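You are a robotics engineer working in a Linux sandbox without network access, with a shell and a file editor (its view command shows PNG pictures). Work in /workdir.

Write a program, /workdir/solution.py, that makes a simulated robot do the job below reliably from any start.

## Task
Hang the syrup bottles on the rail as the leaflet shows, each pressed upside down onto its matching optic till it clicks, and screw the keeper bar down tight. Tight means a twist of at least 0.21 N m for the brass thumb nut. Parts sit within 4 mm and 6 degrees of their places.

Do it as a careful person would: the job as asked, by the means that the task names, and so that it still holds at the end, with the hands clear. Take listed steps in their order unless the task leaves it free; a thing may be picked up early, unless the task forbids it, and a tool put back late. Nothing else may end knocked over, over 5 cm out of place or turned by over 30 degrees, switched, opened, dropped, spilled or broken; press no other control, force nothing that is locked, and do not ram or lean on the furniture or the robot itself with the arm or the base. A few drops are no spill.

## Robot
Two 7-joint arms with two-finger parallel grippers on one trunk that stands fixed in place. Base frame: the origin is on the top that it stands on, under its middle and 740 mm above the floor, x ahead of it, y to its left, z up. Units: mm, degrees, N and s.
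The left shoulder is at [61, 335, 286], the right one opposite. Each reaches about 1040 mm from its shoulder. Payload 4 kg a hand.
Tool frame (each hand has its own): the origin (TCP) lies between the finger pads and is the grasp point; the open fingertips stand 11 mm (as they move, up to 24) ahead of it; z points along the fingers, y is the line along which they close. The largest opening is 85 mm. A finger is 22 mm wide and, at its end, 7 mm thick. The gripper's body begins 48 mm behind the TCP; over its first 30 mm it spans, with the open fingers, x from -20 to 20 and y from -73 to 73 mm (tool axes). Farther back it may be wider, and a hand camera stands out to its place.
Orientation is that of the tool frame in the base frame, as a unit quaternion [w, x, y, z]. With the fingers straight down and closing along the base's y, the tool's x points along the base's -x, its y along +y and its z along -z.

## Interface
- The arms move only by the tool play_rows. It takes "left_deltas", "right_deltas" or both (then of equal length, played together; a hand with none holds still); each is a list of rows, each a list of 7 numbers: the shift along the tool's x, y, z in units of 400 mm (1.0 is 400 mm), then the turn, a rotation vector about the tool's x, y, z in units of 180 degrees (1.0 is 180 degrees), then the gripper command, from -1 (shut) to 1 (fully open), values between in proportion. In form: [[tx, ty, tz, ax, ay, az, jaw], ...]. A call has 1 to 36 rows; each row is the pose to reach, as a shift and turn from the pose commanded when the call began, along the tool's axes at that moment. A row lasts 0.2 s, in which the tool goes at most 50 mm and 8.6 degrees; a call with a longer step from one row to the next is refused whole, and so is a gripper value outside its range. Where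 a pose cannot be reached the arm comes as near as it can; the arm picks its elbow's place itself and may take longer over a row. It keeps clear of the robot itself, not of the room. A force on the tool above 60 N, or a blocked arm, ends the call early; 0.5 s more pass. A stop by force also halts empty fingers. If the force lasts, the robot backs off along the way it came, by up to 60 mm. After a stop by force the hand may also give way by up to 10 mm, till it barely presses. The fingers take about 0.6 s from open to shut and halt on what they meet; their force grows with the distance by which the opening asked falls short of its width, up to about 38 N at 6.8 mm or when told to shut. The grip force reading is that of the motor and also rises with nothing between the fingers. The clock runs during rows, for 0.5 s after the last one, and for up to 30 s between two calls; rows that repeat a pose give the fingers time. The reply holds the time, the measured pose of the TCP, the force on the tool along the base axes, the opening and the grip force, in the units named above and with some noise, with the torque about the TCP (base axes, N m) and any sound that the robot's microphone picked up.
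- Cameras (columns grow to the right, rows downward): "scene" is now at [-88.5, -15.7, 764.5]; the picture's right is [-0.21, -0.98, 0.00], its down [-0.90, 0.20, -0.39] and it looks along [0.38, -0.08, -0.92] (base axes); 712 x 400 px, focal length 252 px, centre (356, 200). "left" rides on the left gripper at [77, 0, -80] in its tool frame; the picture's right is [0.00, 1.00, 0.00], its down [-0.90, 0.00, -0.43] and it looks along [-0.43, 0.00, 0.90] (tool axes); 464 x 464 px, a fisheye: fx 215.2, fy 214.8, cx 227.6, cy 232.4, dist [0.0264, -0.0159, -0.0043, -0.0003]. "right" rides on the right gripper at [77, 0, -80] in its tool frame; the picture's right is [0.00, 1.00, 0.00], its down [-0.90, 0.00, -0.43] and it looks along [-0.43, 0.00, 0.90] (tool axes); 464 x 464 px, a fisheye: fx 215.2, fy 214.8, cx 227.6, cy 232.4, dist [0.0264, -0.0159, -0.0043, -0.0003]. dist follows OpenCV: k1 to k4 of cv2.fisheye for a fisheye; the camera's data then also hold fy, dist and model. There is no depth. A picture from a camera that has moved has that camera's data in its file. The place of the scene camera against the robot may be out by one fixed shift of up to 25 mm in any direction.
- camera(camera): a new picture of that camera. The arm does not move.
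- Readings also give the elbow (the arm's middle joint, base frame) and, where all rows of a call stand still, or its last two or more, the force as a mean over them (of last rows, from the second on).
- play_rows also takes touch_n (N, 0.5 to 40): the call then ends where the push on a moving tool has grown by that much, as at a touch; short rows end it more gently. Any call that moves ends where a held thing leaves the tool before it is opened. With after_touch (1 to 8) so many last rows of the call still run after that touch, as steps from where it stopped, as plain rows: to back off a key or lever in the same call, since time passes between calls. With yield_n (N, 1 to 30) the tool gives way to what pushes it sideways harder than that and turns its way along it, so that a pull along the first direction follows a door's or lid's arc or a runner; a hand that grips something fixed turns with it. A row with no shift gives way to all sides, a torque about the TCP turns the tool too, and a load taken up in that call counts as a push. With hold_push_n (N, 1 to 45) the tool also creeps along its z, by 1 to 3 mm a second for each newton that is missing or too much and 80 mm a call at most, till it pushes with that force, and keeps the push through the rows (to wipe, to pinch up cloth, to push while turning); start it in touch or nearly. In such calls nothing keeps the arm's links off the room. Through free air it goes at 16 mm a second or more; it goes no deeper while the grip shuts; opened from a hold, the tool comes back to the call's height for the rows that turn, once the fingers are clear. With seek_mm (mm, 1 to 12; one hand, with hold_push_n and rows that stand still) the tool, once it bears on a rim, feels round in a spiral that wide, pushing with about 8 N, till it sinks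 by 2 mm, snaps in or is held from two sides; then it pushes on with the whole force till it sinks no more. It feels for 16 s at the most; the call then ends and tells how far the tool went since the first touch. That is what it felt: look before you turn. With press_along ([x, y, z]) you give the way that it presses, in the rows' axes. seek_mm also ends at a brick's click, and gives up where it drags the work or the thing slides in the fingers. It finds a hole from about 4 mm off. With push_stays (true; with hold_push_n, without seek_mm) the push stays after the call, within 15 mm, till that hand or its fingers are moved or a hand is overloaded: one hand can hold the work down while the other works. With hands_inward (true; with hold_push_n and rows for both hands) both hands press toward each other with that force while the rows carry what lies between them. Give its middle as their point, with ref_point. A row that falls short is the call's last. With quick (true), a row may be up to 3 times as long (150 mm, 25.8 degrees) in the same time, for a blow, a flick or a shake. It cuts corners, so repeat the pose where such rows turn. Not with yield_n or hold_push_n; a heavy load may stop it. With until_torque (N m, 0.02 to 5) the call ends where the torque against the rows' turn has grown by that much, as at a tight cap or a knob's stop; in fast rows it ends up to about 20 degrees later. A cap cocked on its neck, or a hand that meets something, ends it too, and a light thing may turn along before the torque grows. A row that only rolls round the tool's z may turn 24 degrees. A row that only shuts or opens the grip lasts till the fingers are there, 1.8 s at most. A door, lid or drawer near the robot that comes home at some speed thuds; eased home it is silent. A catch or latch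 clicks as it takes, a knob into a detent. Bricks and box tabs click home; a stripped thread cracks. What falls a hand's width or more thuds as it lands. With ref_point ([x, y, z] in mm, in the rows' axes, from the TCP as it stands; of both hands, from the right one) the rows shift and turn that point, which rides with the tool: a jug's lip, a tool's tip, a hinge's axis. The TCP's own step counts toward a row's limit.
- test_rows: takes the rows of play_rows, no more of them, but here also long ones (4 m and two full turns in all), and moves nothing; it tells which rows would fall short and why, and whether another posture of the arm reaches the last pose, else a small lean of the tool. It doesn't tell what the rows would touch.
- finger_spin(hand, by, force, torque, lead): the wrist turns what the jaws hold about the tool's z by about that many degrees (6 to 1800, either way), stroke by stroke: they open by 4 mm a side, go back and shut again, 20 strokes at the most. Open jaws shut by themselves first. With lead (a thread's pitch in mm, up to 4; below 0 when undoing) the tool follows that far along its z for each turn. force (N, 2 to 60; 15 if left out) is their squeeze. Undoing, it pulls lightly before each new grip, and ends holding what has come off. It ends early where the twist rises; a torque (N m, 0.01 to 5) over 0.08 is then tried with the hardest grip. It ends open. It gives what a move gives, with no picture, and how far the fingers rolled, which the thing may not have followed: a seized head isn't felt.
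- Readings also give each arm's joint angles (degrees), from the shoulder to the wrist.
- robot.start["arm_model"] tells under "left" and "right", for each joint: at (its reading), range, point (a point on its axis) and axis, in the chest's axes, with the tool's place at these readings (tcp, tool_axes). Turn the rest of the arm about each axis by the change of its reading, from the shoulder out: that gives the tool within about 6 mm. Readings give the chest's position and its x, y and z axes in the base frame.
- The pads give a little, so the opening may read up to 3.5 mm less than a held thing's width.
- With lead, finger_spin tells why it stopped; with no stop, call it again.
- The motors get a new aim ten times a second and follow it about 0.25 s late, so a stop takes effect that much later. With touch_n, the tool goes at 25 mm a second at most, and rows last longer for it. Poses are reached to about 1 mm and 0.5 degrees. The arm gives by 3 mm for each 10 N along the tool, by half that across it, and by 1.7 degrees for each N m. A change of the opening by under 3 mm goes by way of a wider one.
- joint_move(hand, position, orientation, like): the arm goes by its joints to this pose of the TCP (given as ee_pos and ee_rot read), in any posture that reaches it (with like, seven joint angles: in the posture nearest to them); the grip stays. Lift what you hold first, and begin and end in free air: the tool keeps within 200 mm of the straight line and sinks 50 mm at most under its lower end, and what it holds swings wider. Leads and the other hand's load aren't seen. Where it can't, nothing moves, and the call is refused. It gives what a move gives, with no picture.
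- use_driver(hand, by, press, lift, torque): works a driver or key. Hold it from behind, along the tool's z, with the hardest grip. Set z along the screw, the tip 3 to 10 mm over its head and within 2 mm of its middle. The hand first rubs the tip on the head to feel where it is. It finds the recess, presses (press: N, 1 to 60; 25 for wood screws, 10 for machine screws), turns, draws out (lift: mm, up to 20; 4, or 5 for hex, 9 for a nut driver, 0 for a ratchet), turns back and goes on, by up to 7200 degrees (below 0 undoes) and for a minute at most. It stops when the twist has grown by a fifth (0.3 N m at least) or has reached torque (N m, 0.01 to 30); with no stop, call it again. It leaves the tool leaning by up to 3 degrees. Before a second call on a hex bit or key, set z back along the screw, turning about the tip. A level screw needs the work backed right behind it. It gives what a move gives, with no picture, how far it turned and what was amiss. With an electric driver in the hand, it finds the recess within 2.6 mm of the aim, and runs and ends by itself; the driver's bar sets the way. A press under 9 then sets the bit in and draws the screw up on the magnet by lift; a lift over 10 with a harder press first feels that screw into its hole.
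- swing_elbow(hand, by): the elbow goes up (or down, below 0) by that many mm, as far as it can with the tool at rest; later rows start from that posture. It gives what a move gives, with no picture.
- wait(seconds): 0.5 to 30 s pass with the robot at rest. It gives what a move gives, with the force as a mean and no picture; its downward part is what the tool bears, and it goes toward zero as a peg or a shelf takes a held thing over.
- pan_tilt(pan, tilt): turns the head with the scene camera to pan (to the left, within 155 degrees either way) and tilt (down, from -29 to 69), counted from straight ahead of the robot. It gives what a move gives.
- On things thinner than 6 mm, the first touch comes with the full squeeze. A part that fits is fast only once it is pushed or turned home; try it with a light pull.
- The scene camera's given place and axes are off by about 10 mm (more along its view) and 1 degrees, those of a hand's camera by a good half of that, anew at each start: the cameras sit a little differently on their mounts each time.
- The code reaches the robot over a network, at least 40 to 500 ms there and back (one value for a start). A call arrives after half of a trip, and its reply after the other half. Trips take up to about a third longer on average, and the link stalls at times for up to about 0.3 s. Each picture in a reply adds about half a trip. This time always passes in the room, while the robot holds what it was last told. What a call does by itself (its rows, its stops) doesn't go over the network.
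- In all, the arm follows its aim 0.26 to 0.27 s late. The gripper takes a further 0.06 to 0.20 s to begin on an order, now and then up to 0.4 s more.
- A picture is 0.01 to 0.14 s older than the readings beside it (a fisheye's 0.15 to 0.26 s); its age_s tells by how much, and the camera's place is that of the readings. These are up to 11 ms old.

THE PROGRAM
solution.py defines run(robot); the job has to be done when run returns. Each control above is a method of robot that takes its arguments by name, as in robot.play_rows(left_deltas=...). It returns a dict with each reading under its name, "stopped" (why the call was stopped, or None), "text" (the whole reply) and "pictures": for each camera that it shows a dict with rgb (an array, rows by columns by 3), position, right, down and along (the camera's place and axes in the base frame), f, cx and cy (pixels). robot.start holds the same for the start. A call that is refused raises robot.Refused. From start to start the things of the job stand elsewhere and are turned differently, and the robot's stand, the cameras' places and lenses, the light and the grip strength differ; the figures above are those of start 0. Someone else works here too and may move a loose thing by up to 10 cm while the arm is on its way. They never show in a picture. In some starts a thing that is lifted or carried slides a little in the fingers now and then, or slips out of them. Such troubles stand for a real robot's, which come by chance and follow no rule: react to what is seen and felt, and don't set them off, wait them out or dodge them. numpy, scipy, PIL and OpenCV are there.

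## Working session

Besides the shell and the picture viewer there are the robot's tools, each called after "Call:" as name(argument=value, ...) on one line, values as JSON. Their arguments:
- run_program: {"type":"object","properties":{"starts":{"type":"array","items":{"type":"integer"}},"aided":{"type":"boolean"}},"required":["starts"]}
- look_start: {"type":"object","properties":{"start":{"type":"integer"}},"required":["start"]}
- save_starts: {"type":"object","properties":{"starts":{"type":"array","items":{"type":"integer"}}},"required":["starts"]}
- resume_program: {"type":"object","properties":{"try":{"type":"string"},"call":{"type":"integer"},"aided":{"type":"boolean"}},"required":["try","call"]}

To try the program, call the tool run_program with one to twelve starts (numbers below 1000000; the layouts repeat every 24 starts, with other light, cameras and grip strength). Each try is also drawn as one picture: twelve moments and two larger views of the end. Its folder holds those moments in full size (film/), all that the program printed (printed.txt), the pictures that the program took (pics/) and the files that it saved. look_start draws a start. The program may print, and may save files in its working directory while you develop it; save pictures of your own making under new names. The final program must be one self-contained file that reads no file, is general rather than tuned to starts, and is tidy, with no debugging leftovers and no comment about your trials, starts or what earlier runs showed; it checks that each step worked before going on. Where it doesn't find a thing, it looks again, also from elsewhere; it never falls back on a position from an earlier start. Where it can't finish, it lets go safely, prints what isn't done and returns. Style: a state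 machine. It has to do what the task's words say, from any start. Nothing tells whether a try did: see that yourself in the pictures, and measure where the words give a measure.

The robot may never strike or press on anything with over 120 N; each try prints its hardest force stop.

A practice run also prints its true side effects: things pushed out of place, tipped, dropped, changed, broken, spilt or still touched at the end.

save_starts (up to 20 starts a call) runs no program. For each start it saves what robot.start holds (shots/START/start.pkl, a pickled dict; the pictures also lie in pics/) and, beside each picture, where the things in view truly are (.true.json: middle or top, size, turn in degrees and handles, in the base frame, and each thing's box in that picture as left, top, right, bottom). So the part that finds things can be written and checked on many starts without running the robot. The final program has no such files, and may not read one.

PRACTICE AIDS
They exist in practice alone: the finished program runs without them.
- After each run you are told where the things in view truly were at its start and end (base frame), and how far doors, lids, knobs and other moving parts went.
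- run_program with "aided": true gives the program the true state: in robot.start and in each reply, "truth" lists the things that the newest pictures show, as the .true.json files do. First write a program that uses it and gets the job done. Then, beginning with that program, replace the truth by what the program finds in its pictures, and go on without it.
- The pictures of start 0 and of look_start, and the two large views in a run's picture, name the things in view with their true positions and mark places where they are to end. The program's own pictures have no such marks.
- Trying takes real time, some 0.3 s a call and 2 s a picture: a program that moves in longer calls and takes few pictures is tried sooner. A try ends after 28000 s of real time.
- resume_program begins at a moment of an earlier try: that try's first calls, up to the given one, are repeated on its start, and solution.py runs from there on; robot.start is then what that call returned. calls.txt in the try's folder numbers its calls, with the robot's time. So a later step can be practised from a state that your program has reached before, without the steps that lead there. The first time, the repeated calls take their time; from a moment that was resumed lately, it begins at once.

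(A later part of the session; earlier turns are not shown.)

```bash
cd /workdir && cat src/p_job.py src/z_run.py
```

```text
SURVEY = [("right", (310, -290, 335), 180), ("right", (290, -620, 335), 180), ("right", (210, -570, 340), 90),
          ("left", (310, -70, 335), 180), ("left", (290, 210, 335), 180), ("left", (200, 90, 340), -90)]
SWEEP = [(x, y, 30) for x in (140, -80) for y in (0, 280, -280, 520, -520)]
KIT = ([(kind, colour) for kind in ("bottle", "optic") for colour in COLOURS]
       + [("bar", None)] + [("bracket", None)] * 3 + [("nut", None)] * 2 + [("sleeve", None)] * 2)
PRESS = {"bracket": 15, "optic": 12, "bottle": 15, "sleeve": 10, "bar": 8, "nut": 8}
WIGGLE = np.sin(np.linspace(0, 2 * np.pi, 18))[:, None]
# Where a part meets the part that bears it, in its own frame.
MATES = {"optic": (TONGUE_X, 0, HOOK_UNDERSIDE), "bottle": (0, 0, BOTTLE_HEIGHT - 20)}
TOO_DEEP, TIGHT = 9.0, 0.3
MOST_SETBACKS = 30


class GiveUp(Exception):
    """The job cannot be finished."""


class Job:
    """The state machine: each state is a method that returns the next one."""

    def __init__(self, robot):
        self.rig, self.scene = Rig(robot), Scene()
        self.planner = Planner(self.scene, {name: hand.arm for name, hand in self.rig.hands.items()})
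        self.pilot = Pilot(self.rig, self.scene, self.planner)
        self.missing = [Thing(kind, SHAPES[kind], None, colour) for kind, colour in KIT]
        self.views, self.labelled, self.empty_places = [], [], []
        self.leg = self.hand = self.home = None
        self.misses, self.setbacks, self.ending = 0, 0, False

    def run(self):
        state = self.survey
        while state:
            try:
                state = state()
            except (Setback, GiveUp) as trouble:
                print(f"Trouble: {trouble}.")
                self.setbacks += 1
                self.ending |= isinstance(trouble, GiveUp) or self.setbacks > MOST_SETBACKS
                state = self.recover if self.setbacks <= MOST_SETBACKS + 8 else self.report

    # Finding things

    def survey(self):
        """Look over the whole table, and find the stand, the leaflet and the parts."""
        scene = self.scene
        self.views = [hand.view(self.rig.robot.start["pictures"][name]) for name, hand in self.rig.hands.items()]
        for view in self.views:
            rough_calibration(view)
        for aside in ((0, 0, 0), (50, -60, 20), (-30, 70, 20)):
            for name, position, heading in SURVEY:
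                self.views.append(self.pilot.look_from(self.pilot.engage(name), grip(np.add(position, aside), heading, 0, 0)))
            stand, merit_found = find_stand(self.views, scene.things)
            if merit_found > PRESENT:
                break
        else:
            raise GiveUp("the stand was not found")
        calibrate(self.views, [stand], scene.things)
        scene.set_stand(stand, read_labels(stand, self.views))
        leaflet, merit_found = find_leaflet(self.views, scene.things)
        if merit_found > PRESENT:
            scene.fixtures.append(leaflet)
        for part in list(self.missing):
            found, merit_found = find(part, self.views, scene.things, scene.free_ground)
            if merit_found > LIKELY:
                self.enlist(part, found)
        calibrate(self.views, [stand] + [part for part in scene.parts if part.kind != "bar"], scene.things)
        self.pilot.unseen = []
        return self.search

    def enlist(self, part, found):
        """Count a missing part as found."""
        scene = self.scene
        self.missing.remove(part)
        scene.parts.append(found)
        if part.kind == "bar" and all(thing.kind != "rest" for thing in scene.fixtures):
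            rest, merit_found = find_rest(found, self.views, scene.things)
            scene.fixtures += [rest] * (merit_found > FAINT)

    def lose(self, part, views):
        """Count a part as missing; only these pictures are still true."""
        for slot in self.scene.slots:
            slot.part = None if slot.part is part else slot.part
        self.scene.parts.remove(part)
        self.missing.append(part)
        self.views = views

    def search(self):
        """Look for a missing part: close up wherever there is a hint of it, and else all over the table."""
        if self.ending or not self.missing:
            return self.choose
        scene, part = self.scene, self.missing[0]
        seats = [scene.seat(slot, hung=True) for slot in scene.slots_for(part)]
        sweep, best = list(apply(scene.stand.at, SWEEP)), (None, PRESENT)
        allowed = scene.free_ground & (sum(norm((GROUND - place)[..., :2]) < 25 for place in self.empty_places) < 2)
        if part.at is not None:
            last = np.r_[part.middle[:2], 30]
            sweep = [last] + sorted(sweep, key=lambda point: norm(point - last))
        sweep = itertools.cycle(sweep)
        for _ in range(20):
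            found, merit_found = find(part, self.views, scene.things, allowed, True, seats) if self.views else (None, 0)
            close = merit_found > FAINT and sum(sharpness(found.middle, view, scene.things) > 0.62 for view in self.views)
            best = max(best, (found, merit_found * (close > 1)), key=BY_MERIT)
            if best[1] > LIKELY:
                break
            if close > 2:
                allowed = allowed & (norm((GROUND - found.middle)[..., :2]) > 25)
                seats = [place for place in seats if norm((place - found.at)[:2, 3]) > 10]
            point, distance = (found.middle, 210) if merit_found > FAINT and close <= 2 else (next(sweep), 280)
            with contextlib.suppress(Refusal):
                self.views.append(self.pilot.look_at(point, distance, (-20, 0, 20), novelty(point, self.views)))
        if best[0] is None:
            raise GiveUp(f"the {part} was not found")
        self.enlist(part, best[0])
        return self.search

    def track(self, part, view):
        """Correct a loose part's pose by a new picture. Returns whether it is still where it was."""
        others = without(self.scene.things, part)
        found, merit_found = follow_part(part, view, others)
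        if merit_found < SURE:
            around = self.scene.free_ground & (norm((GROUND - part.middle)[..., :2]) < 140)
            other, merit_other = find(part, [view], others, around)
            if merit_other > max(LIKELY, merit_found + 0.05) and norm(other.middle - found.middle) > 4:
                merit_found = 0.0
        if merit_found > PRESENT:
            part.at, part.views = found.at, found.views
            return True
        print(f"The {part} is not where it was.")
        self.lose(part, [view])
        return False

    def read_label(self):
        """Look at a bottle from the side until it is clear which way its label faces."""
        bottle = self.leg.part
        point, views, facings = apply(bottle.at, (0, 0, 60)), [], []
        while len(views) < 5 and (len(facings) < 2 or angle_between(*facings[-2:]) > 5):
            edges, new = turn(EZ, [-LABEL_ARC, LABEL_ARC]) @ bottle.at[:3, 0], novelty(point, views)
            views.append(self.pilot.look_at(point, 230, (-25, -10), lambda ways: 60 * (ways @ edges.T).max(1) + new(ways)))
            if not self.track(bottle, views[-1]):
                return self.search
            others = without(self.scene.things, bottle)
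            turned, clarity = turn_to_label(bottle, views[-1:], others)
            if clarity > 0.4:
                seen = bottle.moved(turned)
                fit({seen: ON_TABLE}, views[-1:], others)
                facings.append(seen.at[:3, 0])
            bottle.at = turned if clarity > 0.4 else turn_to_label(bottle, views, others)[0]
        if facings:
            x, y, _ = np.sum(facings[-2:], axis=0)
            bottle.at = upright(*bottle.at[:3, 3], np.degrees(np.arctan2(y, x)))
        self.labelled.append(bottle)
        return self.choose

    # Taking a part up

    def choose(self):
        """Decide on the next carry."""
        slots = self.scene.next_slots
        if self.ending or not slots:
            return self.finish
        leg = self.leg = self.planner.next_leg(slots, [part for part in self.scene.loose if part.kind == slots[0].kind])
        if leg is None:
            raise GiveUp(f"no hand can bring the {slots[0]} to its place")
        if leg.part.kind == "bottle" and leg.slot and not is_fallen(leg.part) and leg.part not in self.labelled:
            return self.read_label
        return self.approach

    def approach(self):
        """Bring the open hand before the part, and see that the part is still there."""
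        leg, part = self.leg, self.leg.part
        hand = self.hand = self.pilot.engage(leg.hand)
        hand.open_to(leg.grasp.opening)
        planned = part.at @ leg.grip
        self.pilot.enter(hand, part, leg.grasp.opening, planned[None], LIFT, placing=False)
        if not self.track(part, hand.picture()):
            return self.search
        change = untwist(inverse(planned) @ part.at @ leg.grip)
        return self.choose if norm(change[:3]) > 8 or norm(change[3:]) > 8 else self.reach

    def reach(self):
        """Bring the fingers round the part."""
        part, hand = self.leg.part, self.hand
        tool = part.at @ self.leg.grip
        self.views, part.views = [], []
        hand.move(tool @ pose(-0.7 * BACK * EZ))
        hand.step(inverse(hand.tool) @ tool, touch_n=5)
        if norm(hand.tool[:3, 3] - tool[:3, 3]) > 4:
            raise Setback(f"the fingers met something on their way to the {part}")
        return self.level if is_tipped(part) else self.grasp

    def level(self):
        """Push a bar that leans on its rest away from it, so that it comes to lie flat."""
        hand, bar = self.hand, self.leg.part
        downhill, flat = unit(bar.at[:3, 2] * [1, 1, 0]), levelled(bar)
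        hand.shift(26 * downhill, pace=3, touch_n=12)
        hand.shift(-10 * downhill, pace=4)
        bar.at = shifted(flat, 13 * downhill - flat[2, 3] * EZ)
        return self.release

    def grasp(self):
        """Take the part, and lift it unless it already stands on its seat."""
        leg, hand, part = self.leg, self.hand, self.leg.part
        hand.open_to(0)
        if not hand.grips(leg.grasp.width):
            self.empty_places += [part.middle] * (not hand.loaded)
            self.lose(part, [])
            raise Setback(f"the fingers did not close on the {part}")
        on_seat, self.home = self.scene.slot_under(part), shifted(hand.tool, (leg.goal - part.at)[2, 3] * EZ)
        offset = untwist(inverse(hand.tool) @ part.at @ leg.grip)
        part.at, part.hand = twist(offset * [1, 0, 1, 0, 1, 0]) @ inverse(leg.grip), hand.name
        self.labelled, self.misses, self.rig.sounds = without(self.labelled, part), 0, ""
        if on_seat:
            return self.press
        hand.move(shifted(hand.tool, LIFT * EZ))
        return self.carry

    def carry(self):
        """Bring the part over its goal."""
        leg = self.leg
        goals = self.planner.goals(leg.slot) if leg.slot else leg.goal[None]
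        leg.goal = goals[self.pilot.enter(self.hand, leg.part, leg.grasp.opening, goals @ leg.grip, leg.rise, placing=True)]
        return self.align if leg.slot else self.set_down

    # Putting it down

    def look_at_load(self):
        """Take a picture, and correct by it how the part sits in the fingers."""
        leg, hand, part = self.leg, self.hand, self.leg.part
        view, others = hand.picture(), without(self.scene.things, part)
        if not hand.loaded:
            raise Setback(f"the fingers no longer hold the {part}")
        found, merit_found = follow_held(part, view, others)
        if merit_found < PRESENT or not hand.grips(leg.grasp.width):
            other, merit_other = find_held(part, view, others, hand.gape)
            found = other if merit_other > max(PRESENT, merit_found + 0.1) else found
        part.at = found.at
        slide = untwist(part.at @ leg.grip)
        if norm(slide[:3]) > 7 or norm(slide[3:]) > 5 or not hand.grips(leg.grasp.width):
            leg.adopt(hand.gape)
            raise Setback(f"the {part} has slid in the fingers")
        return view

    def set_down(self):
        """Lower the part onto the table."""
        leg, hand, part = self.leg, self.hand, self.leg.part
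        self.look_at_load()
        hand.move(shifted(leg.goal @ inverse(part.at), (LIFT - 10) * EZ), pace=15, touch_n=10)
        touched = hand.shift(-(LIFT + 5) * EZ, pace=4, touch_n=3)
        off = (hand.tool @ part.at - leg.goal)[:3, 3]
        if not hand.loaded or self.misses < 6 and (not touched or off[2] > 9):
            hand.move(shifted(hand.tool, LIFT * EZ), pace=15)
            raise Setback(f"the {part} did not come to stand on the table")
        part.at, part.hand = shifted(leg.goal, off * [1, 1, 0]), None
        return self.release

    def sight(self):
        """Where the tool must be for the held part to sit in its slot, from a picture of both."""
        leg, view, goal = self.leg, self.look_at_load(), self.leg.goal
        held = leg.part.moved(leg.part.at)
        if held.kind in MATES:
            support = self.scene.support(leg.slot)
            seen, mate = support.moved(support.at), apply(goal, MATES[held.kind])
            fit({held: AS_SEEN, seen: IN_PLACE}, [view], without(self.scene.things, leg.part, support))
            goal = shifted(goal, apply(seen.at @ inverse(support.at), mate) - mate)
        return goal @ inverse(held.at)

    def align(self):
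        """Bring the part just over its seat."""
        self.hand.move(shifted(self.sight(), (OVERLAP[self.leg.part.kind] + 9) * self.leg.up), pace=10, touch_n=10)
        return self.insert

    def proud(self):
        """How far the tool stands above the place where its part is home; for a nut, where its thread begins."""
        return (self.hand.tool - self.home)[:3, 3] @ self.leg.up - THREAD_LENGTH * (self.leg.part.kind == "nut")

    def insert(self):
        """Lower the part onto its seat, feeling for the way in if it stands up on a rim."""
        hand, kind, up = self.hand, self.leg.part.kind, self.leg.up
        self.home, self.rig.sounds = self.sight(), ""
        hand.home_in(shifted(self.home, (OVERLAP[kind] + 2) * up), 4, 0.15 if kind == "bar" else 0.4)
        hand.shift(-(OVERLAP[kind] + TOO_DEEP + 5) * up, pace=3, touch_n=4)
        if hand.loaded and self.proud() > max(OVERLAP[kind] - 10, 3):
            hand.press(PRESS[kind], -up, seek_mm=4)
        return self.press

    def press(self):
        """Press the part home: straight at first, then with a wiggle, or harder for a bottle's click."""
        leg, hand, kind = self.leg, self.hand, self.leg.part.kind
        wiggle = np.vstack([2.5 * WIGGLE * leg.goal[:3, 0], 1.5 * WIGGLE * leg.goal[:3, 1]])
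        firm = 35 if kind == "bottle" else PRESS[kind]
        for force, path in ((PRESS[kind], AT_REST), (firm, AT_REST), (firm, wiggle)):
            if not hand.loaded or self.proud() < -TOO_DEEP:
                break
            hand.press(force, -leg.up, path)
            clicked = "snap" in self.rig.sounds or "click" in self.rig.sounds
            allowed = 3 if kind != "bottle" or clicked else 1.5 if force == firm else -99
            if hand.grips(leg.grasp.width) and -TOO_DEEP < self.proud() < allowed:
                return self.screw if kind == "nut" else self.seated
        if kind in MATES and hand.loaded and self.proud() < -TOO_DEEP:
            self.lose(self.scene.support(leg.slot), [])
        hand.shift((OVERLAP[kind] + HOVER - self.proud()) * leg.up, pace=5, touch_n=25)
        raise Setback(f"the {leg.part} did not go home")

    def screw(self):
        """Run the nut down its stud until it is tight on the bar."""
        hand, whole = self.hand, 360 * THREAD_LENGTH / THREAD_PITCH
        if "torque asked" in hand.spin(1, TIGHT, 1.3 * whole) and self.proud() < 2.5 - THREAD_LENGTH:
            return self.seated
        hand.spin(-1, 2 * TIGHT, 1.5 * whole)
        hand.shift((OVERLAP["nut"] + HOVER - THREAD_LENGTH - self.proud()) * EZ, pace=5, touch_n=10)
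        raise Setback("the nut did not run down tight")

    def seated(self):
        """Count the part as home."""
        leg = self.leg
        leg.part.at, leg.part.hand, leg.slot.part = self.scene.seat(leg.slot, hung=True), None, leg.part
        return self.release

    def release(self):
        """Open the fingers and draw back."""
        leg, hand = self.leg, self.hand
        hand.open_to(leg.grasp.opening)
        hand.move(hand.tool @ pose(-BACK * EZ), pace=15)
        return self.inspect if leg.slot else self.settle

    def settle(self):
        """See that the part lies as it was put; after a rough carry, find anew how it lies."""
        if self.leg.rough:
            self.lose(self.leg.part, [self.hand.picture()])
        else:
            self.track(self.leg.part, self.hand.picture())
        return self.search

    def inspect(self):
        """See that the part sits in its slot, from other places if the first one leaves a doubt."""
        part, views = self.leg.part, [self.hand.picture()]
        while seated_merit(part, views[-1], without(self.scene.things, part)) < PRESENT:
            if len(views) == 3:
                print(f"The {part} has not stayed in its place.")
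                self.lose(part, views)
                return self.search
            views.append(self.pilot.look_at(part.middle, 200, (-25, -10, 5), novelty(part.middle, views)))
        return self.choose

    # Setbacks, and the end

    def recover(self):
        """Go on from a setback: with the load if there is one, or else get the empty hand clear and look about."""
        leg, hand = self.leg, self.hand
        if leg and leg.part.hand and hand.loaded:
            return self.retry
        self.leg = None
        if leg and leg.part.hand:
            print(f"The {leg.part} has left the fingers.")
            leg.part.at, leg.part.hand = hand.tool @ leg.part.at, None
            self.lose(leg.part, [])
        elif leg:
            self.planner.failures.append((leg.hand, leg.part.at @ leg.grip))
        if leg and hand and hand.name == leg.hand:
            hand.open_to(max(hand.opening, leg.grasp.opening))
            self.pilot.withdraw(hand)
        return self.search if self.scene.stand or self.ending else self.survey

    def retry(self):
        """Carry the load to its slot once more, or put it aside if that has little promise."""
        leg, hand = self.leg, self.hand
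        self.look_at_load()
        self.misses += 1
        if self.misses > 2 or self.ending or self.missing or not (leg.slot and leg.grasp.seats):
            self.planner.failures.append((hand.name, leg.goal @ leg.grip))
            self.leg = self.planner.put_aside(leg, hand.tool[:3, 3]) or leg
        if self.missing and self.leg.slot:
            raise GiveUp(f"there is no room to put the {leg.part} aside")
        return self.carry

    def finish(self):
        """Take both hands clear of the work."""
        self.leg, self.ending = None, True
        for hand in self.rig.hands.values():
            self.pilot.park(hand)
        return self.report

    def report(self):
        undone = [str(slot) for slot in self.scene.slots if slot.part is None] if self.scene.slots else ["everything"]
        print("Not done: " + ", ".join(undone) + "." if undone else "Done: the bottles hang, and both nuts are tight.")
def run(robot):
    Job(robot).run()
```

```bash
cd /workdir && export OMP_NUM_THREADS=1 OPENBLAS_NUM_THREADS=1 && (timeout 500 python -m dev.s9 nut sleeve > /tmp/s9.txt 2>&1 &) ; timeout 250 python -m dev.n2 sleeve 2>&1 | tail -20; timeout 250 python -m dev.n2 nut 2>&1 | tail -20; cat /tmp/s9.txt | tail -30
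```

```text
020_start53 S0.66 | H0.64 0.2 -0.2 | H0.67 0.2 -0.2 | F0.67 0.2 | S0.55 | H0.63 0.1 0.1 | H0.66 0.1 -0.2 | F0.53 0.7
020_start54 S0.59 | H0.38 0.2 0.1 | H0.42 -0.0 -0.1 | F0.57 1.0 | S0.51 | H0.36 0.3 0.1 | H0.44 -0.1 -0.2 | F0.57 0.8
020_start55 S0.67 | H0.68 0.4 -0.1 | H0.72 0.3 -0.0 | F0.50 2.2 | S0.49 | H0.55 0.1 -0.1 | H0.56 0.1 -0.1 | F0.64 1.6
020_start56 S0.51 | H0.61 0.4 0.1 | H0.60 0.2 -0.1 | F0.66 0.7 | S0.63 | H0.60 -0.0 -0.2 | H0.60 -0.4 -0.6 | F0.66 0.4
020_start58 S0.59 | H0.55 0.5 0.3 | H0.51 0.4 0.1 | F0.59 0.9 | S0.51 | H0.52 0.2 0.1 | H0.50 -0.0 -0.3 | F0.70 0.8
020_start59 S0.58 | H0.48 0.3 0.0 | H0.47 0.4 -0.0 | F0.58 0.2 | S0.55 | H0.48 0.0 -0.1 | H0.49 -0.1 -0.2 | F0.59 1.1 | F0.58 0.9 | F0.57 1.1 | F0.58 1.1 | F0.57 1.1 | F0.55 0.9 | F0.58 0.9 | F0.58 1.1 | F0.55 1.1 | F0.58 0.8 | F0.58 1.1 | F0.57 1.2 | F0.58 0.9 | F0.55 0.9 | F0.55 1.0 | F0.58 0.7 | F0.58 1.1 | F0.55 0.9 | F0.59 1.0 | F0.58 0.9 | F0.57 1.0 | F0.57 1.1 | F0.59 1.3 | F0.59 1.0 | F0.58 1.1 | F0.57 0.9 | F0.58 0.9 | F0.58 0.9 | F0.56 0.8 | F0.59 1.0 | F0.57 0.9 | F0.58 1.0 | F0.56 1.5
021_start62 F0.67 0.4 | H0.54 -0.1 -0.1 | H0.53 0.3 0.2 | S0.69 | F0.66 0.4 | H0.68 0.1 -0.0 | H0.69 0.4 0.2 | S0.71
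022_start15 F0.50 0.6 | F0.70 0.6 | H0.53 -0.2 -0.2 | H0.53 0.0 -0.1 | S0.64
022_start22 F0.62 0.9 | H0.65 0.0 0.1 | H0.65 -0.0 0.1 | H0.64 0.0 0.0 | S0.59 | F0.71 1.0 | H0.60 0.1 0.1 | H0.58 0.1 0.1 | S0.59
022_start4 F0.61 0.7 | H0.60 -0.1 -0.3 | H0.63 -0.0 -0.1 | S0.57 | F0.64 0.3 | H0.53 -0.3 -0.4 | F0.53 1.5 | F0.70 0.8 | H0.61 -0.1 -0.2 | H0.61 -0.0 -0.2 | S0.54
022_start9 F0.69 1.0
020_start53 H0.79 0.6 0.3 | H0.78 0.6 0.4 | H0.80 0.5 0.4 | H0.79 0.2 0.2 | F0.66 1.6 | S0.67 | H0.72 -1.9 -1.5 | H0.77 -1.0 -0.8 | H0.78 -0.5 -0.3 | H0.80 -0.1 0.0 | H0.81 -0.1 0.1 | H0.81 0.3 0.4 | H0.80 -0.1 0.1 | F0.66 0.4
020_start56 S0.62 | H0.81 -0.4 -0.6 | H0.79 -0.4 -0.8 | H0.81 -0.2 -0.6 | H0.80 -0.4 -0.3 | H0.82 -0.0 -0.0 | H0.82 -0.1 0.2 | H0.79 -0.4 -0.0 | F0.83 1.0 | H0.84 0.5 0.3 | H0.84 0.5 0.3 | H0.83 0.5 0.5 | H0.81 0.1 0.3 | F0.83 0.8
020_start58 S0.66 | H0.76 0.5 0.4 | H0.79 0.3 -0.0 | H0.77 0.0 0.1 | H0.82 0.5 0.5 | H0.82 0.4 0.5 | H0.80 0.4 0.4 | H0.80 -0.2 0.0 | F0.76 0.0 | S0.64 | H0.71 0.1 -0.0 | H0.78 0.7 0.4 | H0.81 0.5 0.4 | H0.79 0.5 0.5 | H0.79 0.4 0.5 | H0.80 0.3 0.3 | H0.79 -0.4 -0.1 | F0.71 0.8
021_start62 F0.78 0.3 | H0.80 0.1 0.3 | H0.80 0.5 0.5 | S0.65 | F0.73 1.2 | H0.74 -0.4 -0.0 | F0.77 1.3 | H0.78 0.1 0.2 | H0.78 0.4 0.4 | S0.69
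022_start15 F0.80 0.8
020_start53 nu!0.45/175 nu!0.45/175 sl!0.26/288 sl!0.26/288 nu!0.45/175 sl!0.26/288
020_start54 nu0.65/1 nu0.62/1 sl!0.30/314 sl!0.30/314 nu!0.34/145 sl!0.30/314
020_start55 nu0.74/1 nu0.55/1 sl!0.31/565 sl!0.31/565 nu!0.46/577 sl!0.31/565
020_start56 nu0.55/1 nu!0.41/463 sl!0.52/277 sl!0.52/277 nu!0.41/463 sl!0.52/277
```

```bash
cd /workdir && cat src/a0_head.py src/m_rig.py src/n_pilot.py; cat dev.sh; cat dev/hooks.py
```

```text
import contextlib
import functools
import itertools
import operator

import cv2
import numpy as np
from scipy import ndimage
from scipy.spatial.transform import Rotation

AT_REST = np.zeros((10, 3))


class Setback(Exception):
    """A step did not work out; the job takes stock and tries again."""


class Refusal(Setback):
    """There is no way to make a move; nothing was touched."""


class Hand:
    """One arm with its gripper and camera: what it reads, and the calls that move it."""

    def __init__(self, name, rig):
        self.name, self.rig, self.arm = name, rig, Arm(name, rig.robot.start)
        self.camera, self.opening = Camera(name), FULL_OPENING
        self.bias = np.zeros(3)

    def read(self, what):
        return np.array(self.rig.now[f"{self.name}_{what}"], float)

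    @property
    def joints(self):
        return self.read("joint angles")

    @property
    def width(self):
        return float(self.read("gripper_width"))

    @property
    def gape(self):
        """The distance between the pads' faces, which give a little under a grip."""
        return self.width + (1.5 if self.opening == 0 else 0.0)

    @property
    def tool(self):
        return pose(self.read("ee_pos") + self.bias, Rotation.from_quat(np.roll(self.read("ee_rot"), -1)).as_matrix())

    @property
    def loaded(self):
        return self.opening == 0 and self.width > 3

    def grips(self, width):
        return self.opening == 0 and abs(self.width - width) <= 3.5

    def view(self, picture):
        return View(picture, self.camera, gripper(self.name, self.gape))

    def picture(self):
        self.rig.call("wait", seconds=0.5)
        view = self.view(self.rig.call("camera", camera=self.name)["pictures"][self.name])
        self.bias = view.tool[:3, 3] - self.read("ee_pos")
        return view

    def play(self, ways, **options):
        """Play rows of shifts (mm) and turns (degrees) along the tool's axes. Returns why it stopped, if it did."""
        rows = [[*(way / np.repeat([400, 180], 3)).tolist(), self.opening / 42.5 - 1] for way in ways]
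        return self.rig.call("play_rows", **{f"{self.name}_deltas": rows}, **options)["stopped"]

    def step(self, change, pace=25.0, rest=0, **options):
        """Move straight by change (a pose in the tool's frame), pace mm a row."""
        way = untwist(change)
        count = int(np.clip(max(norm(way[:3]) / pace, norm(way[3:]) / min(7.0, pace / 2)) + 1, 1, 36 - rest))
        return self.play(np.r_[np.arange(1, count + 1) / count, np.ones(rest)][:, None] * way, **options)

    def shift(self, by, **options):
        return self.step(pose(np.asarray(by, float) @ self.tool[:3, :3]), **options)

    def move(self, goal, **options):
        """Move through free air to a pose."""
        stopped = self.step(inverse(self.tool) @ goal, **options)
        if stopped:
            raise Setback(f"the {self.name} hand was stopped: {stopped}")

    def home_in(self, goal, drop, askew):
        """Sink by stages to a pose from drop mm over it, taking out at each stage what the arm has missed."""
        for left in (drop, 0.66 * drop, 0.33 * drop, 0, 0, 0, 0):
            miss = untwist(inverse(self.tool) @ shifted(goal, left * EZ))
            if left == 0 and norm((self.tool - goal)[:2, 3]) < 0.3 and norm(miss[:3]) < 1 and norm(miss[3:]) < askew:
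                return
            self.move(shifted(goal, left * EZ), pace=10, rest=1, touch_n=10)

    def open_to(self, opening):
        if opening != self.opening:
            self.opening = opening
            self.step(np.eye(4), rest=1)

    def press(self, force, down, path=AT_REST, **options):
        """Push along down with this force, while the tool goes through the shifts of path (base axes)."""
        axes = self.tool[:3, :3]
        return self.play(np.hstack([path @ axes, 0 * path]), hold_push_n=force, press_along=(down @ axes).tolist(), **options)

    def spin(self, way, torque, most):
        """Turn a nut on (way 1) or off (-1) until that stops, by most degrees. Returns why it stopped."""
        rolled, stopped = 0.0, None
        while not stopped and rolled < most:
            reply = self.rig.call("finger_spin", hand=self.name, by=way * float(np.clip(most - rolled, 90, 1800)),
                                  lead=way * THREAD_PITCH, torque=torque)
            rolled, stopped = rolled + max(abs(reply.get("fingers rolled", 0)), 30), reply["stopped"]
        self.opening = 0 if self.read("finger_force") > 5 else self.width
        return stopped or ""

    def swing(self, goal, depth=0):
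        """Go straight through joint space, in stretches short enough to leave the arm no choice."""
        start, width = self.joints, self.width
        count = int((np.abs(goal - start) / [45, 35, 45, 45, 60, 45, 100]).max()) + 1
        for i in range(1, count + 1):
            q = start + (goal - start) * i / count
            tool = self.arm.forward(q)[0][0]
            try:
                reply = self.rig.call("joint_move", hand=self.name, position=tool[:3, 3].tolist(), like=q.tolist(),
                                      orientation=np.roll(Rotation.from_matrix(tool[:3, :3]).as_quat(), 1).tolist())
            except Refusal:
                if depth == 2:
                    raise
                self.swing((self.joints + q) / 2, depth + 1)
                self.swing(q, depth + 1)
                continue
            if reply["stopped"]:
                raise Setback(f"the {self.name} arm was stopped: {reply['stopped']}")
            if self.opening == 0 and not self.grips(width):
                raise Setback(f"the {self.name} hand's load has shifted")


class Rig:
    """The robot, with its newest readings."""

    def __init__(self, robot):
        self.robot, self.now, self.sounds = robot, robot.start, ""
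        self.hands = {name: Hand(name, self) for name in HANDS}

    def call(self, control, **arguments):
        try:
            reply = getattr(self.robot, control)(**arguments)
        except self.robot.Refused as refusal:
            raise Refusal(f"{control} was refused: {refusal}") from refusal
        self.sounds += "".join(line for line in reply["text"].splitlines() if line.startswith("heard"))
        if "left_ee_pos" in reply:
            self.now = reply
        return reply

    def other(self, hand):
        return self.hands[HANDS[hand.name == HANDS[0]]]
HEADROOM = 180.0


def novelty(point, views):
    """A rating of the directions from a point, by how far they lie from those of these views."""
    seen = unit(np.array([view.eye[:3, 3] for view in views] + [point - EZ]) - point)
    return lambda ways: angle_between(ways[:, None], seen).min(1).clip(0, 45)


class Pilot:
    """Takes the arms through free space, one at a time, with the other one parked."""

    def __init__(self, rig, scene, planner):
        self.rig, self.scene, self.planner = rig, scene, planner
        self.rng = np.random.default_rng(0)
        self.unseen = [Thing("unseen", make_solid(((-400, 520), (-900, 450), (0, 255))), np.eye(4))]

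    def space(self, hand):
        other = self.rig.other(hand)
        load = next(((t.kind, t.at) for t in self.scene.parts if t.hand == hand.name), None)
        return Space(hand.arm, self.scene.around() + self.unseen,
                     other.arm.balls(other.joints, other.width), self.scene.wall, max(hand.width, hand.opening), load)

    def travel(self, hand, postures):
        """Go to the first of these postures to which there is a way; with a load, over the table if that can be done."""
        for stand, posture in itertools.product([self.scene.stand] * hand.loaded + [None], postures[:4]):
            path = self.space(hand).route(hand.joints, posture, self.rng, stand)
            if path:
                with contextlib.suppress(Refusal):
                    for waypoint in path[1:]:
                        hand.swing(waypoint)
                    return
        raise Refusal(f"the {hand.name} arm has no way to its goal")

    def park(self, hand):
        posture = np.r_[PARKED[hand.name][:6], np.clip(hand.joints[6], -120, 120)]
        if np.abs(hand.joints - posture)[:6].max() > 10:
            self.travel(hand, [posture])

    def engage(self, name):
        hand = self.rig.hands[name]
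        self.park(self.rig.other(hand))
        return hand

    def withdraw(self, hand):
        """Draw an empty hand back, or else up, if that leads into the clear."""
        space, share = self.space(hand), np.linspace(0.3, 1, 4)[:, None]
        ways = (-BACK * hand.tool[:3, 2], BACK * EZ)
        gaps = [space.hand_gap(shifted(np.tile(hand.tool, (4, 1, 1)), share * way), cap=10.0).min() for way in ways]
        if max(gaps) >= min(0, space.hand_gap(hand.tool[None])[0]):
            hand.shift(ways[int(gaps[1] > gaps[0] + 2)], pace=10, touch_n=8)

    @staticmethod
    def effort(hand, postures):
        return np.abs(postures - hand.joints) @ [1, 1, 1, 1, 0.6, 0.6, 0.3] / 60

    def enter(self, hand, part, opening, tools, rise, placing):
        """Go to the entry of the best stroke to one of these tool poses; returns that pose's index."""
        index, merit, postures = self.planner.strokes(hand.name, part, opening, tools, rise, placing)
        if not len(index):
            raise Setback(f"the {hand.name} hand has no room for the {part}")
        best = np.argsort(self.effort(hand, postures) - merit)
        best = best[index[best] == index[best[0]]]
        self.travel(hand, postures[best])
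        return index[best[0]]

    def look_from(self, hand, tool):
        """A picture from this tool pose."""
        postures, _ = hand.arm.postures(tool[None])
        postures = postures[(hand.arm.room(postures) > 8) & (self.space(hand).gap(postures) > 15)]
        self.travel(hand, postures[np.argsort(self.effort(hand, postures))])
        return hand.picture()

    def look_at(self, point, distance, leans, worth):
        """A picture of a point from above the loose things; worth rates the directions from the point to the eye."""
        turns = np.array([grip((0, 0, 0), heading, lean, 0) for heading in range(0, 360, 20) for lean in leans])
        outward = -(turns @ MOUNT)[:, :3, 2]
        tools = shifted(turns, point + distance * outward - (turns @ MOUNT)[:, :3, 3])
        tools[:, 2, 3] = np.maximum(tools[:, 2, 3], HEADROOM + 15)
        eyes = (tools @ MOUNT)[:, :3, 3]
        around = point + lattice((20, 20), (20, 20))
        others = [t for t in self.scene.around() if clearance([t], point) > 5]
        clear = np.array([1 - np.any([t.shape.hides(apply(inverse(t.at), around), apply(inverse(t.at), eye))
                                      for t in others], axis=0).mean() for eye in eyes])
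        value = worth(unit(eyes - point)) + 40 * clear
        options = []
        for hand in self.rig.hands.values():
            space = self.planner.space(hand.name, FULL_OPENING)
            index, merit, postures = rate_strokes(space, [tools])
            rating = value[index] + np.minimum(merit, 24) - self.effort(hand, postures) - 30 * (space.gap(postures) < 20)
            options += [(rating[i], hand.name, postures[i]) for i in np.argsort(-rating)[:15:5]]
        for _, name, posture in sorted(options, key=operator.itemgetter(0), reverse=True):
            with contextlib.suppress(Refusal):
                hand = self.engage(name)
                hand.open_to(FULL_OPENING)
                self.travel(hand, [posture])
                return hand.picture()
        raise Refusal("no hand can look there")
# usage: sh dev.sh [extra python line ...]
sh mk.sh > core.py; cat core.py dev/hooks.py > solution.py; for l in "$@"; do echo "$l" >> solution.py; done

# ---- development hooks
import sys as _sys, time as _time, pickle as _pickle
np.set_printoptions(suppress=True, precision=1, linewidth=200)
_LOG = open('log.txt', 'w')
def _log(*a): print(*a, file=_LOG, flush=True)
def _near(T, p):
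    j = _JOB[0]
    kind = j.missing[0].kind if j.missing and j.scene.stand else j.leg.part.kind if j.leg else '?'
    T = [t for t in T or [] if kind in t['name']]
    return sorted(T, key=lambda t: norm(np.array(t['centre']) - p))[:1]
_call = Rig.call
def _logged(self, control, **k):
    self.n = getattr(self, 'n', 0) + 1
    try: r = _call(self, control, **k)
    except Refusal as e:
        self.n -= 1; _log('   refused', control, e, np.array(k.get('like', [])), 'from', np.array(self.now[k.get('hand', 'left') + '_joint angles'])); raise
    opts = {a: b for a, b in k.items() if a in ('touch_n', 'hold_push_n', 'seek_mm', 'by', 'torque', 'until_torque')}
    h = k.get('hand') or k.get('camera') or ('left' if 'left_deltas' in k else 'right')
    extra = [l for l in r['text'].split('\n') if not l.startswith(('left_', 'right_', 'time', 'chest', 'head', 'truth', 'picture', 'stopped', 'left joints', 'right joints')) and l.strip()]
    if control == 'camera': self.truth = r.get('truth'); _log(f'   #{self.n} pic {h}', *[(t['centre'], t['yaw'], t.get('tilt', 0), t['foot_top_z']) for t in _near(self.truth, self.now[h + '_ee_pos'])])
    elif control == 'finger_spin': _log(f'   #{self.n} spin', k['by'], np.array(r[h + '_ee_pos']), 'w', r[h + '_gripper_width'], r[h + '_finger_force'], {a: b for a, b in r.items() if not a.startswith(('left_', 'right_', 'text', 'truth', 'pictures', 'chest', 'head'))})
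    elif opts or r['stopped'] or any('sound' in l or 'heard' in l for l in extra):
        _log(f'   #{self.n} {control} {opts} pos', np.array(r[h + '_ee_pos']), 'F', np.array(r[h + '_ft_force']), 'w', r[h + '_gripper_width'], '|', str(r['stopped']).replace('the force on the tool changed by as much as was asked; the commanded pose now lies on the row\'s line, as far along as the tool got', 'TOUCH'), '|', ' / '.join(extra)[:900])
    return r
Rig.call = _logged
def _state(name):
    f = getattr(Job, name)
    def g(self):
        _JOB[0] = self
        _log(f'{name} #{getattr(self.rig, "n", 0)} t={self.rig.now["time"]:.0f} cpu={_time.process_time():.0f} wall={_time.strftime("%M:%S")}', *([self.leg.part, self.leg.hand, self.leg.slot, 'z', (self.leg.goal @ self.leg.grip)[:3, 2] * 10] if name == 'approach' else []))
        if name == 'choose':
            S = self.scene
            _pickle.dump(dict(things=[(t.kind, t.at, t.colour) for t in S.things[4:]], slots=[(s.kind, s.y, s.colour, S.parts.index(s.part) if s.part else None) for s in S.slots],
                 cams={n: (h.camera.mount, h.camera.table_hue, h.camera.offset) for n, h in self.rig.hands.items()}, labelled=[S.parts.index(p) for p in self.labelled if p in S.parts]), open(f'state_{getattr(self.rig, "n", 0)}.pkl', 'wb'))
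            if STOP and S.next_slots and S.next_slots[0].kind == STOP: return None
        return f(self)
    setattr(Job, name, g)
_JOB = [None]
for _n in [n for n, v in vars(Job).items() if n in 'survey search choose read_label approach reach level grasp carry set_down align insert press screw release settle inspect finish recover retry'.split()]: _state(_n)
_pic = Hand.picture
def _picture(self):
    v = _pic(self); j = _JOB[0]
    _pickle.dump(dict(things=[(t.kind, t.at, t.colour, t.hand) for t in j.scene.things[4:]], mount=self.camera.mount, offset=self.camera.offset, hue=self.camera.table_hue, gape=self.gape, hand=self.name,
                      part=j.scene.things[4:].index(j.leg.part) if j.leg and j.leg.part in j.scene.things else None, truth=self.rig.truth), open(f'pic_{self.rig.n}.pkl', 'wb'))
    return v
Hand.picture = _picture
def _wrap(name):
    f = globals()[name]
    def g(part, *a, **k):
        r = f(part, *a, **k)
        if r[0] is not None and name.startswith('follow'): _log(f'   {name} {part} {r[1]:.2f} change', untwist(inverse(part.pivot) @ r[0].at @ inverse(part.at) @ part.pivot))
        else: _log(f'   {name} {part} {r[1]:.2f}', r[0].middle if r[0] else None, *(['z', r[0].at[:3, 2] * 10] if r[0] else []))
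        return r
    globals()[name] = g
for _n in ('follow_part', 'follow_held', 'find', 'find_held'): _wrap(_n)
_sight = Job.sight
def _sight2(self):
    r = _sight(self)
    _log('   sight: move', r[:3, 3] - self.hand.tool[:3, 3], 'seat off', (r @ self.leg.part.at - self.leg.goal)[:3, 3], 'in hand', untwist(self.leg.part.at @ self.leg.grip), 'home', r[:3, 3] - self.hand.bias)
    return r
Job.sight = _sight2
_sm = seated_merit
def seated_merit(*a):
    r = _sm(*a); _log(f'   seated {r:.2f}'); return r
_ttl = turn_to_label
def turn_to_label(*a):
    r = _ttl(*a); _log(f'   label {a[0]} {yaw_of(r[0]) - 90:.1f} {r[1]:.2f}'); return r
_press = Hand.press
def _press2(self, *a, **k):
    r = _press(self, *a, **k); j = _JOB[0]
    _log('   proud %.1f' % j.proud(), 'off', (self.tool - j.home)[:2, 3], 'tool', untwist(inverse(j.home) @ self.tool)[:3]); return r
Hand.press = _press2
_print = print
def print(*a, **k):
    _print(*a, **k)
    if 'file' not in k: _log('PRINT', *a)
STOP = None
def resume(path, n0):
    def run(robot):
        d = _pickle.loads(path); job = Job(robot); S = job.scene
        T = [Thing(k, SHAPES[k], at, c) for k, at, c in d['things']]
        S.set_stand(T[0], {'green': 88.0, 'yellow': 0.0, 'red': -88.0})
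        S.fixtures += [t for t in T if t.kind in ('leaflet', 'rest')]; S.parts = [t for t in T if t.kind not in ('stand', 'leaflet', 'rest')]
        for s, (_, _, _, i) in zip(S.slots, d['slots']): s.part = None if i is None else S.parts[i]
        for n, (m, hue, *off) in d['cams'].items():
            h = job.rig.hands[n]; h.camera.mount, h.camera.table_hue = m, hue; h.camera.offset = off[0] if off else np.zeros(3); h.opening = min(85.0, round(h.width))
        job.labelled = [S.parts[i] for i in d['labelled']]; job.missing = []; job.pilot.unseen = []
        job.rig.n = n0; job.survey = job.choose; job.run()
    return run
_home_in = Hand.home_in
def _home_in2(self, goal, *a):
    n = self.rig.n; _home_in(self, goal, *a); _log('   home_in', self.rig.n - n, (self.tool - goal)[:3, 3], untwist(inverse(goal) @ self.tool)[3:])
Hand.home_in = _home_in2
ONLY = None
_set_stand = Scene.set_stand
def _set_stand2(self, stand, order):
    _set_stand(self, stand, order); self.order = order
    if ONLY: self.slots = [s for s in self.slots if s.kind in ONLY]
Scene.set_stand = _set_stand2
DROPS = []
_travel = Pilot.travel
def _travel2(self, hand, postures):
    j = _JOB[0]
    if hand.loaded and j.leg and j.leg.slot and j.leg.part.kind in DROPS:
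        path = self.space(hand).route(hand.joints, postures[0], self.rng)
        if path:
            DROPS.remove(j.leg.part.kind)
            share = np.random.default_rng(int(j.rig.now['time'] * 10)).uniform(0.05, 0.95) * (len(path) - 1); i = int(share)
            for w in path[1:i + 1] + [path[i] + (path[i + 1] - path[i]) * (share - i)]: hand.swing(w)
            _log('   TEST DROP at', apply(hand.tool, j.leg.part.middle))
            hand.open_to(hand.width + 12); hand.open_to(0)
            raise Setback('test drop')
    return _travel(self, hand, postures)
Pilot.travel = _travel2
CONFIG = []
_init = Job.__init__
def _init2(self, robot):
    p = np.r_[robot.start['left_ee_pos'], robot.start['right_ee_pos']]
    for q, c in CONFIG:
        if norm(p - q) < 3: globals().update(c); _log('config', c)
    _init(self, robot)
Job.__init__ = _init2
```

```bash
cd /workdir; cat /tmp/s9.txt; cat dev/s9.py; pgrep -fa python
```

```text
020_start53 nu!0.45/175 nu!0.45/175 sl!0.26/288 sl!0.26/288 nu!0.45/175 sl!0.26/288
020_start54 nu0.65/1 nu0.62/1 sl!0.30/314 sl!0.30/314 nu!0.34/145 sl!0.30/314
020_start55 nu0.74/1 nu0.55/1 sl!0.31/565 sl!0.31/565 nu!0.46/577 sl!0.31/565
020_start56 nu0.55/1 nu!0.41/463 sl!0.52/277 sl!0.52/277 nu!0.41/463 sl!0.52/277
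020_start58 nu!0.32/341 nu!0.32/341 sl!0.26/492 sl!0.26/492 nu!0.32/341 sl!0.26/492
020_start59 nu0.69/0 nu0.73/1 sl!0.31/485 sl!0.31/485 nu!0.30/775 sl!0.31/485
021_start60 nu0.68/1 nu0.51/1 sl0.61/1 sl0.61/1 nu0.51/1 sl!0.26/568
021_start61 nu0.74/0 nu0.74/0 sl0.66/1 sl!0.38/34 nu!0.41/220 sl!0.38/34
021_start62 nu0.75/1 nu0.73/1 sl0.73/1 sl0.71/1 nu!0.31/331 sl!0.36/880
021_start63 nu0.79/1 nu0.56/0 sl0.63/1 sl0.61/1 nu!0.35/399 sl!0.23/689
021_start64 nu0.65/1 nu0.70/1 sl0.68/1 sl0.65/1 nu!0.26/805 sl!0.29/648
021_start65 nu0.73/0 nu0.47/2 sl0.67/1 sl0.69/1 nu0.47/2 sl!0.27/414
021_start66 nu0.76/1 nu0.72/0 sl0.70/1 sl0.68/1 nu!0.28/713 sl!0.38/596
021_start67 nu0.73/1 nu0.59/0 sl0.63/1 sl0.51/1 nu!0.28/52 sl0.51/1
021_start68 nu0.73/1 nu0.68/1 sl0.65/1 sl0.61/1 nu!0.32/231 sl!0.35/893
021_start69 nu0.71/1 nu0.72/1 sl0.74/1 sl0.59/1 nu!0.27/516 sl!0.36/23
021_start70 nu0.71/1 nu0.76/1 sl0.61/1 sl0.66/1 nu!0.35/312 sl!0.29/232
021_start71 nu0.74/1 nu0.76/0 sl0.70/1 sl0.66/1 nu!0.21/500 sl!0.34/625
022_start0 nu0.70/1 nu0.73/1 sl0.67/1 sl0.68/1 nu!0.30/382 sl!0.26/849
022_start12 nu0.72/0 nu0.43/1 sl0.59/1 sl0.59/1 nu0.43/1 sl!0.23/265
022_start13 nu0.78/0 nu0.72/1 sl0.69/1 sl0.78/1 nu!0.26/272 sl!0.38/22
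022_start15 nu0.74/0 nu0.67/1 sl0.65/1 sl0.63/1 nu!0.30/305 sl!0.33/999
022_start16 nu0.68/1 nu0.66/1 sl0.66/1 sl0.63/1 nu!0.26/436 sl!0.25/650
022_start22 nu0.73/0 nu0.72/1 sl0.63/1 sl0.59/1 nu!0.35/309 sl!0.35/228
022_start4 nu0.77/0 nu0.70/1 sl0.68/1 sl0.62/1 nu!0.28/378 sl!0.29/843
022_start9 nu0.65/1 nu0.67/2 sl0.65/1 sl0.59/1 nu!0.33/205 sl!0.38/900
# survey regression: merit and error of each part; kinds as args
from dev.ld import *
import sys
from multiprocessing import Pool
K=sys.argv[1:]
def one(run):
    P=list(pics(run))[:6]
    if len(P)<6: return ''
    C=cams(); VS=[lv(f'runs/{run}/pics/000_{h}.png',C) for h in HANDS]
    for v in VS: rough_calibration(v)
    TR={}
    for n in P:
        d=pickle.load(open(f'runs/{run}/pic_{n}.pkl','rb')); VS.append(View(V.load(pics(run)[n]),C[d['hand']],gripper(d['hand'],d['gape'])))
        for t in d['truth'] or []: TR[t['name'],tuple(t['centre'])]=t
    S=Scene(); stand,m=find_stand(VS,S.things); calibrate(VS,[stand],S.things); S.set_stand(stand,read_labels(stand,VS))
    lf,m=find_leaflet(VS,S.things); S.fixtures.append(lf); out=[]
    for kind,col in KIT+[(k,None) for k in K if k in('nut','sleeve','bracket')]:
        f,m=find(Thing(kind,SHAPES[kind],None,col),VS,S.things,S.free_ground)
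        tr=[t for t in TR.values() if kind in t['name']]
        e=min([norm(t['centre']-f.middle) for t in tr]+[999]) if f else -1
        if kind in K: out.append('%s%s%.2f/%.0f'%(kind[:2],'' if e<8 else '!',m,e))
        if m>LIKELY:
            S.parts.append(f)
            if kind=='bar': r,m=find_rest(f,VS,S.things); S.fixtures+=[r]*(m>FAINT)
    return run+' '+' '.join(out)
if __name__=='__main__':
    R=[r[5:] for r in sorted(glob.glob('runs/02[0-9]_*'))]
    with Pool(2) as p:
        for l in p.imap(one,R):
            if l: print(l,flush=True)
```

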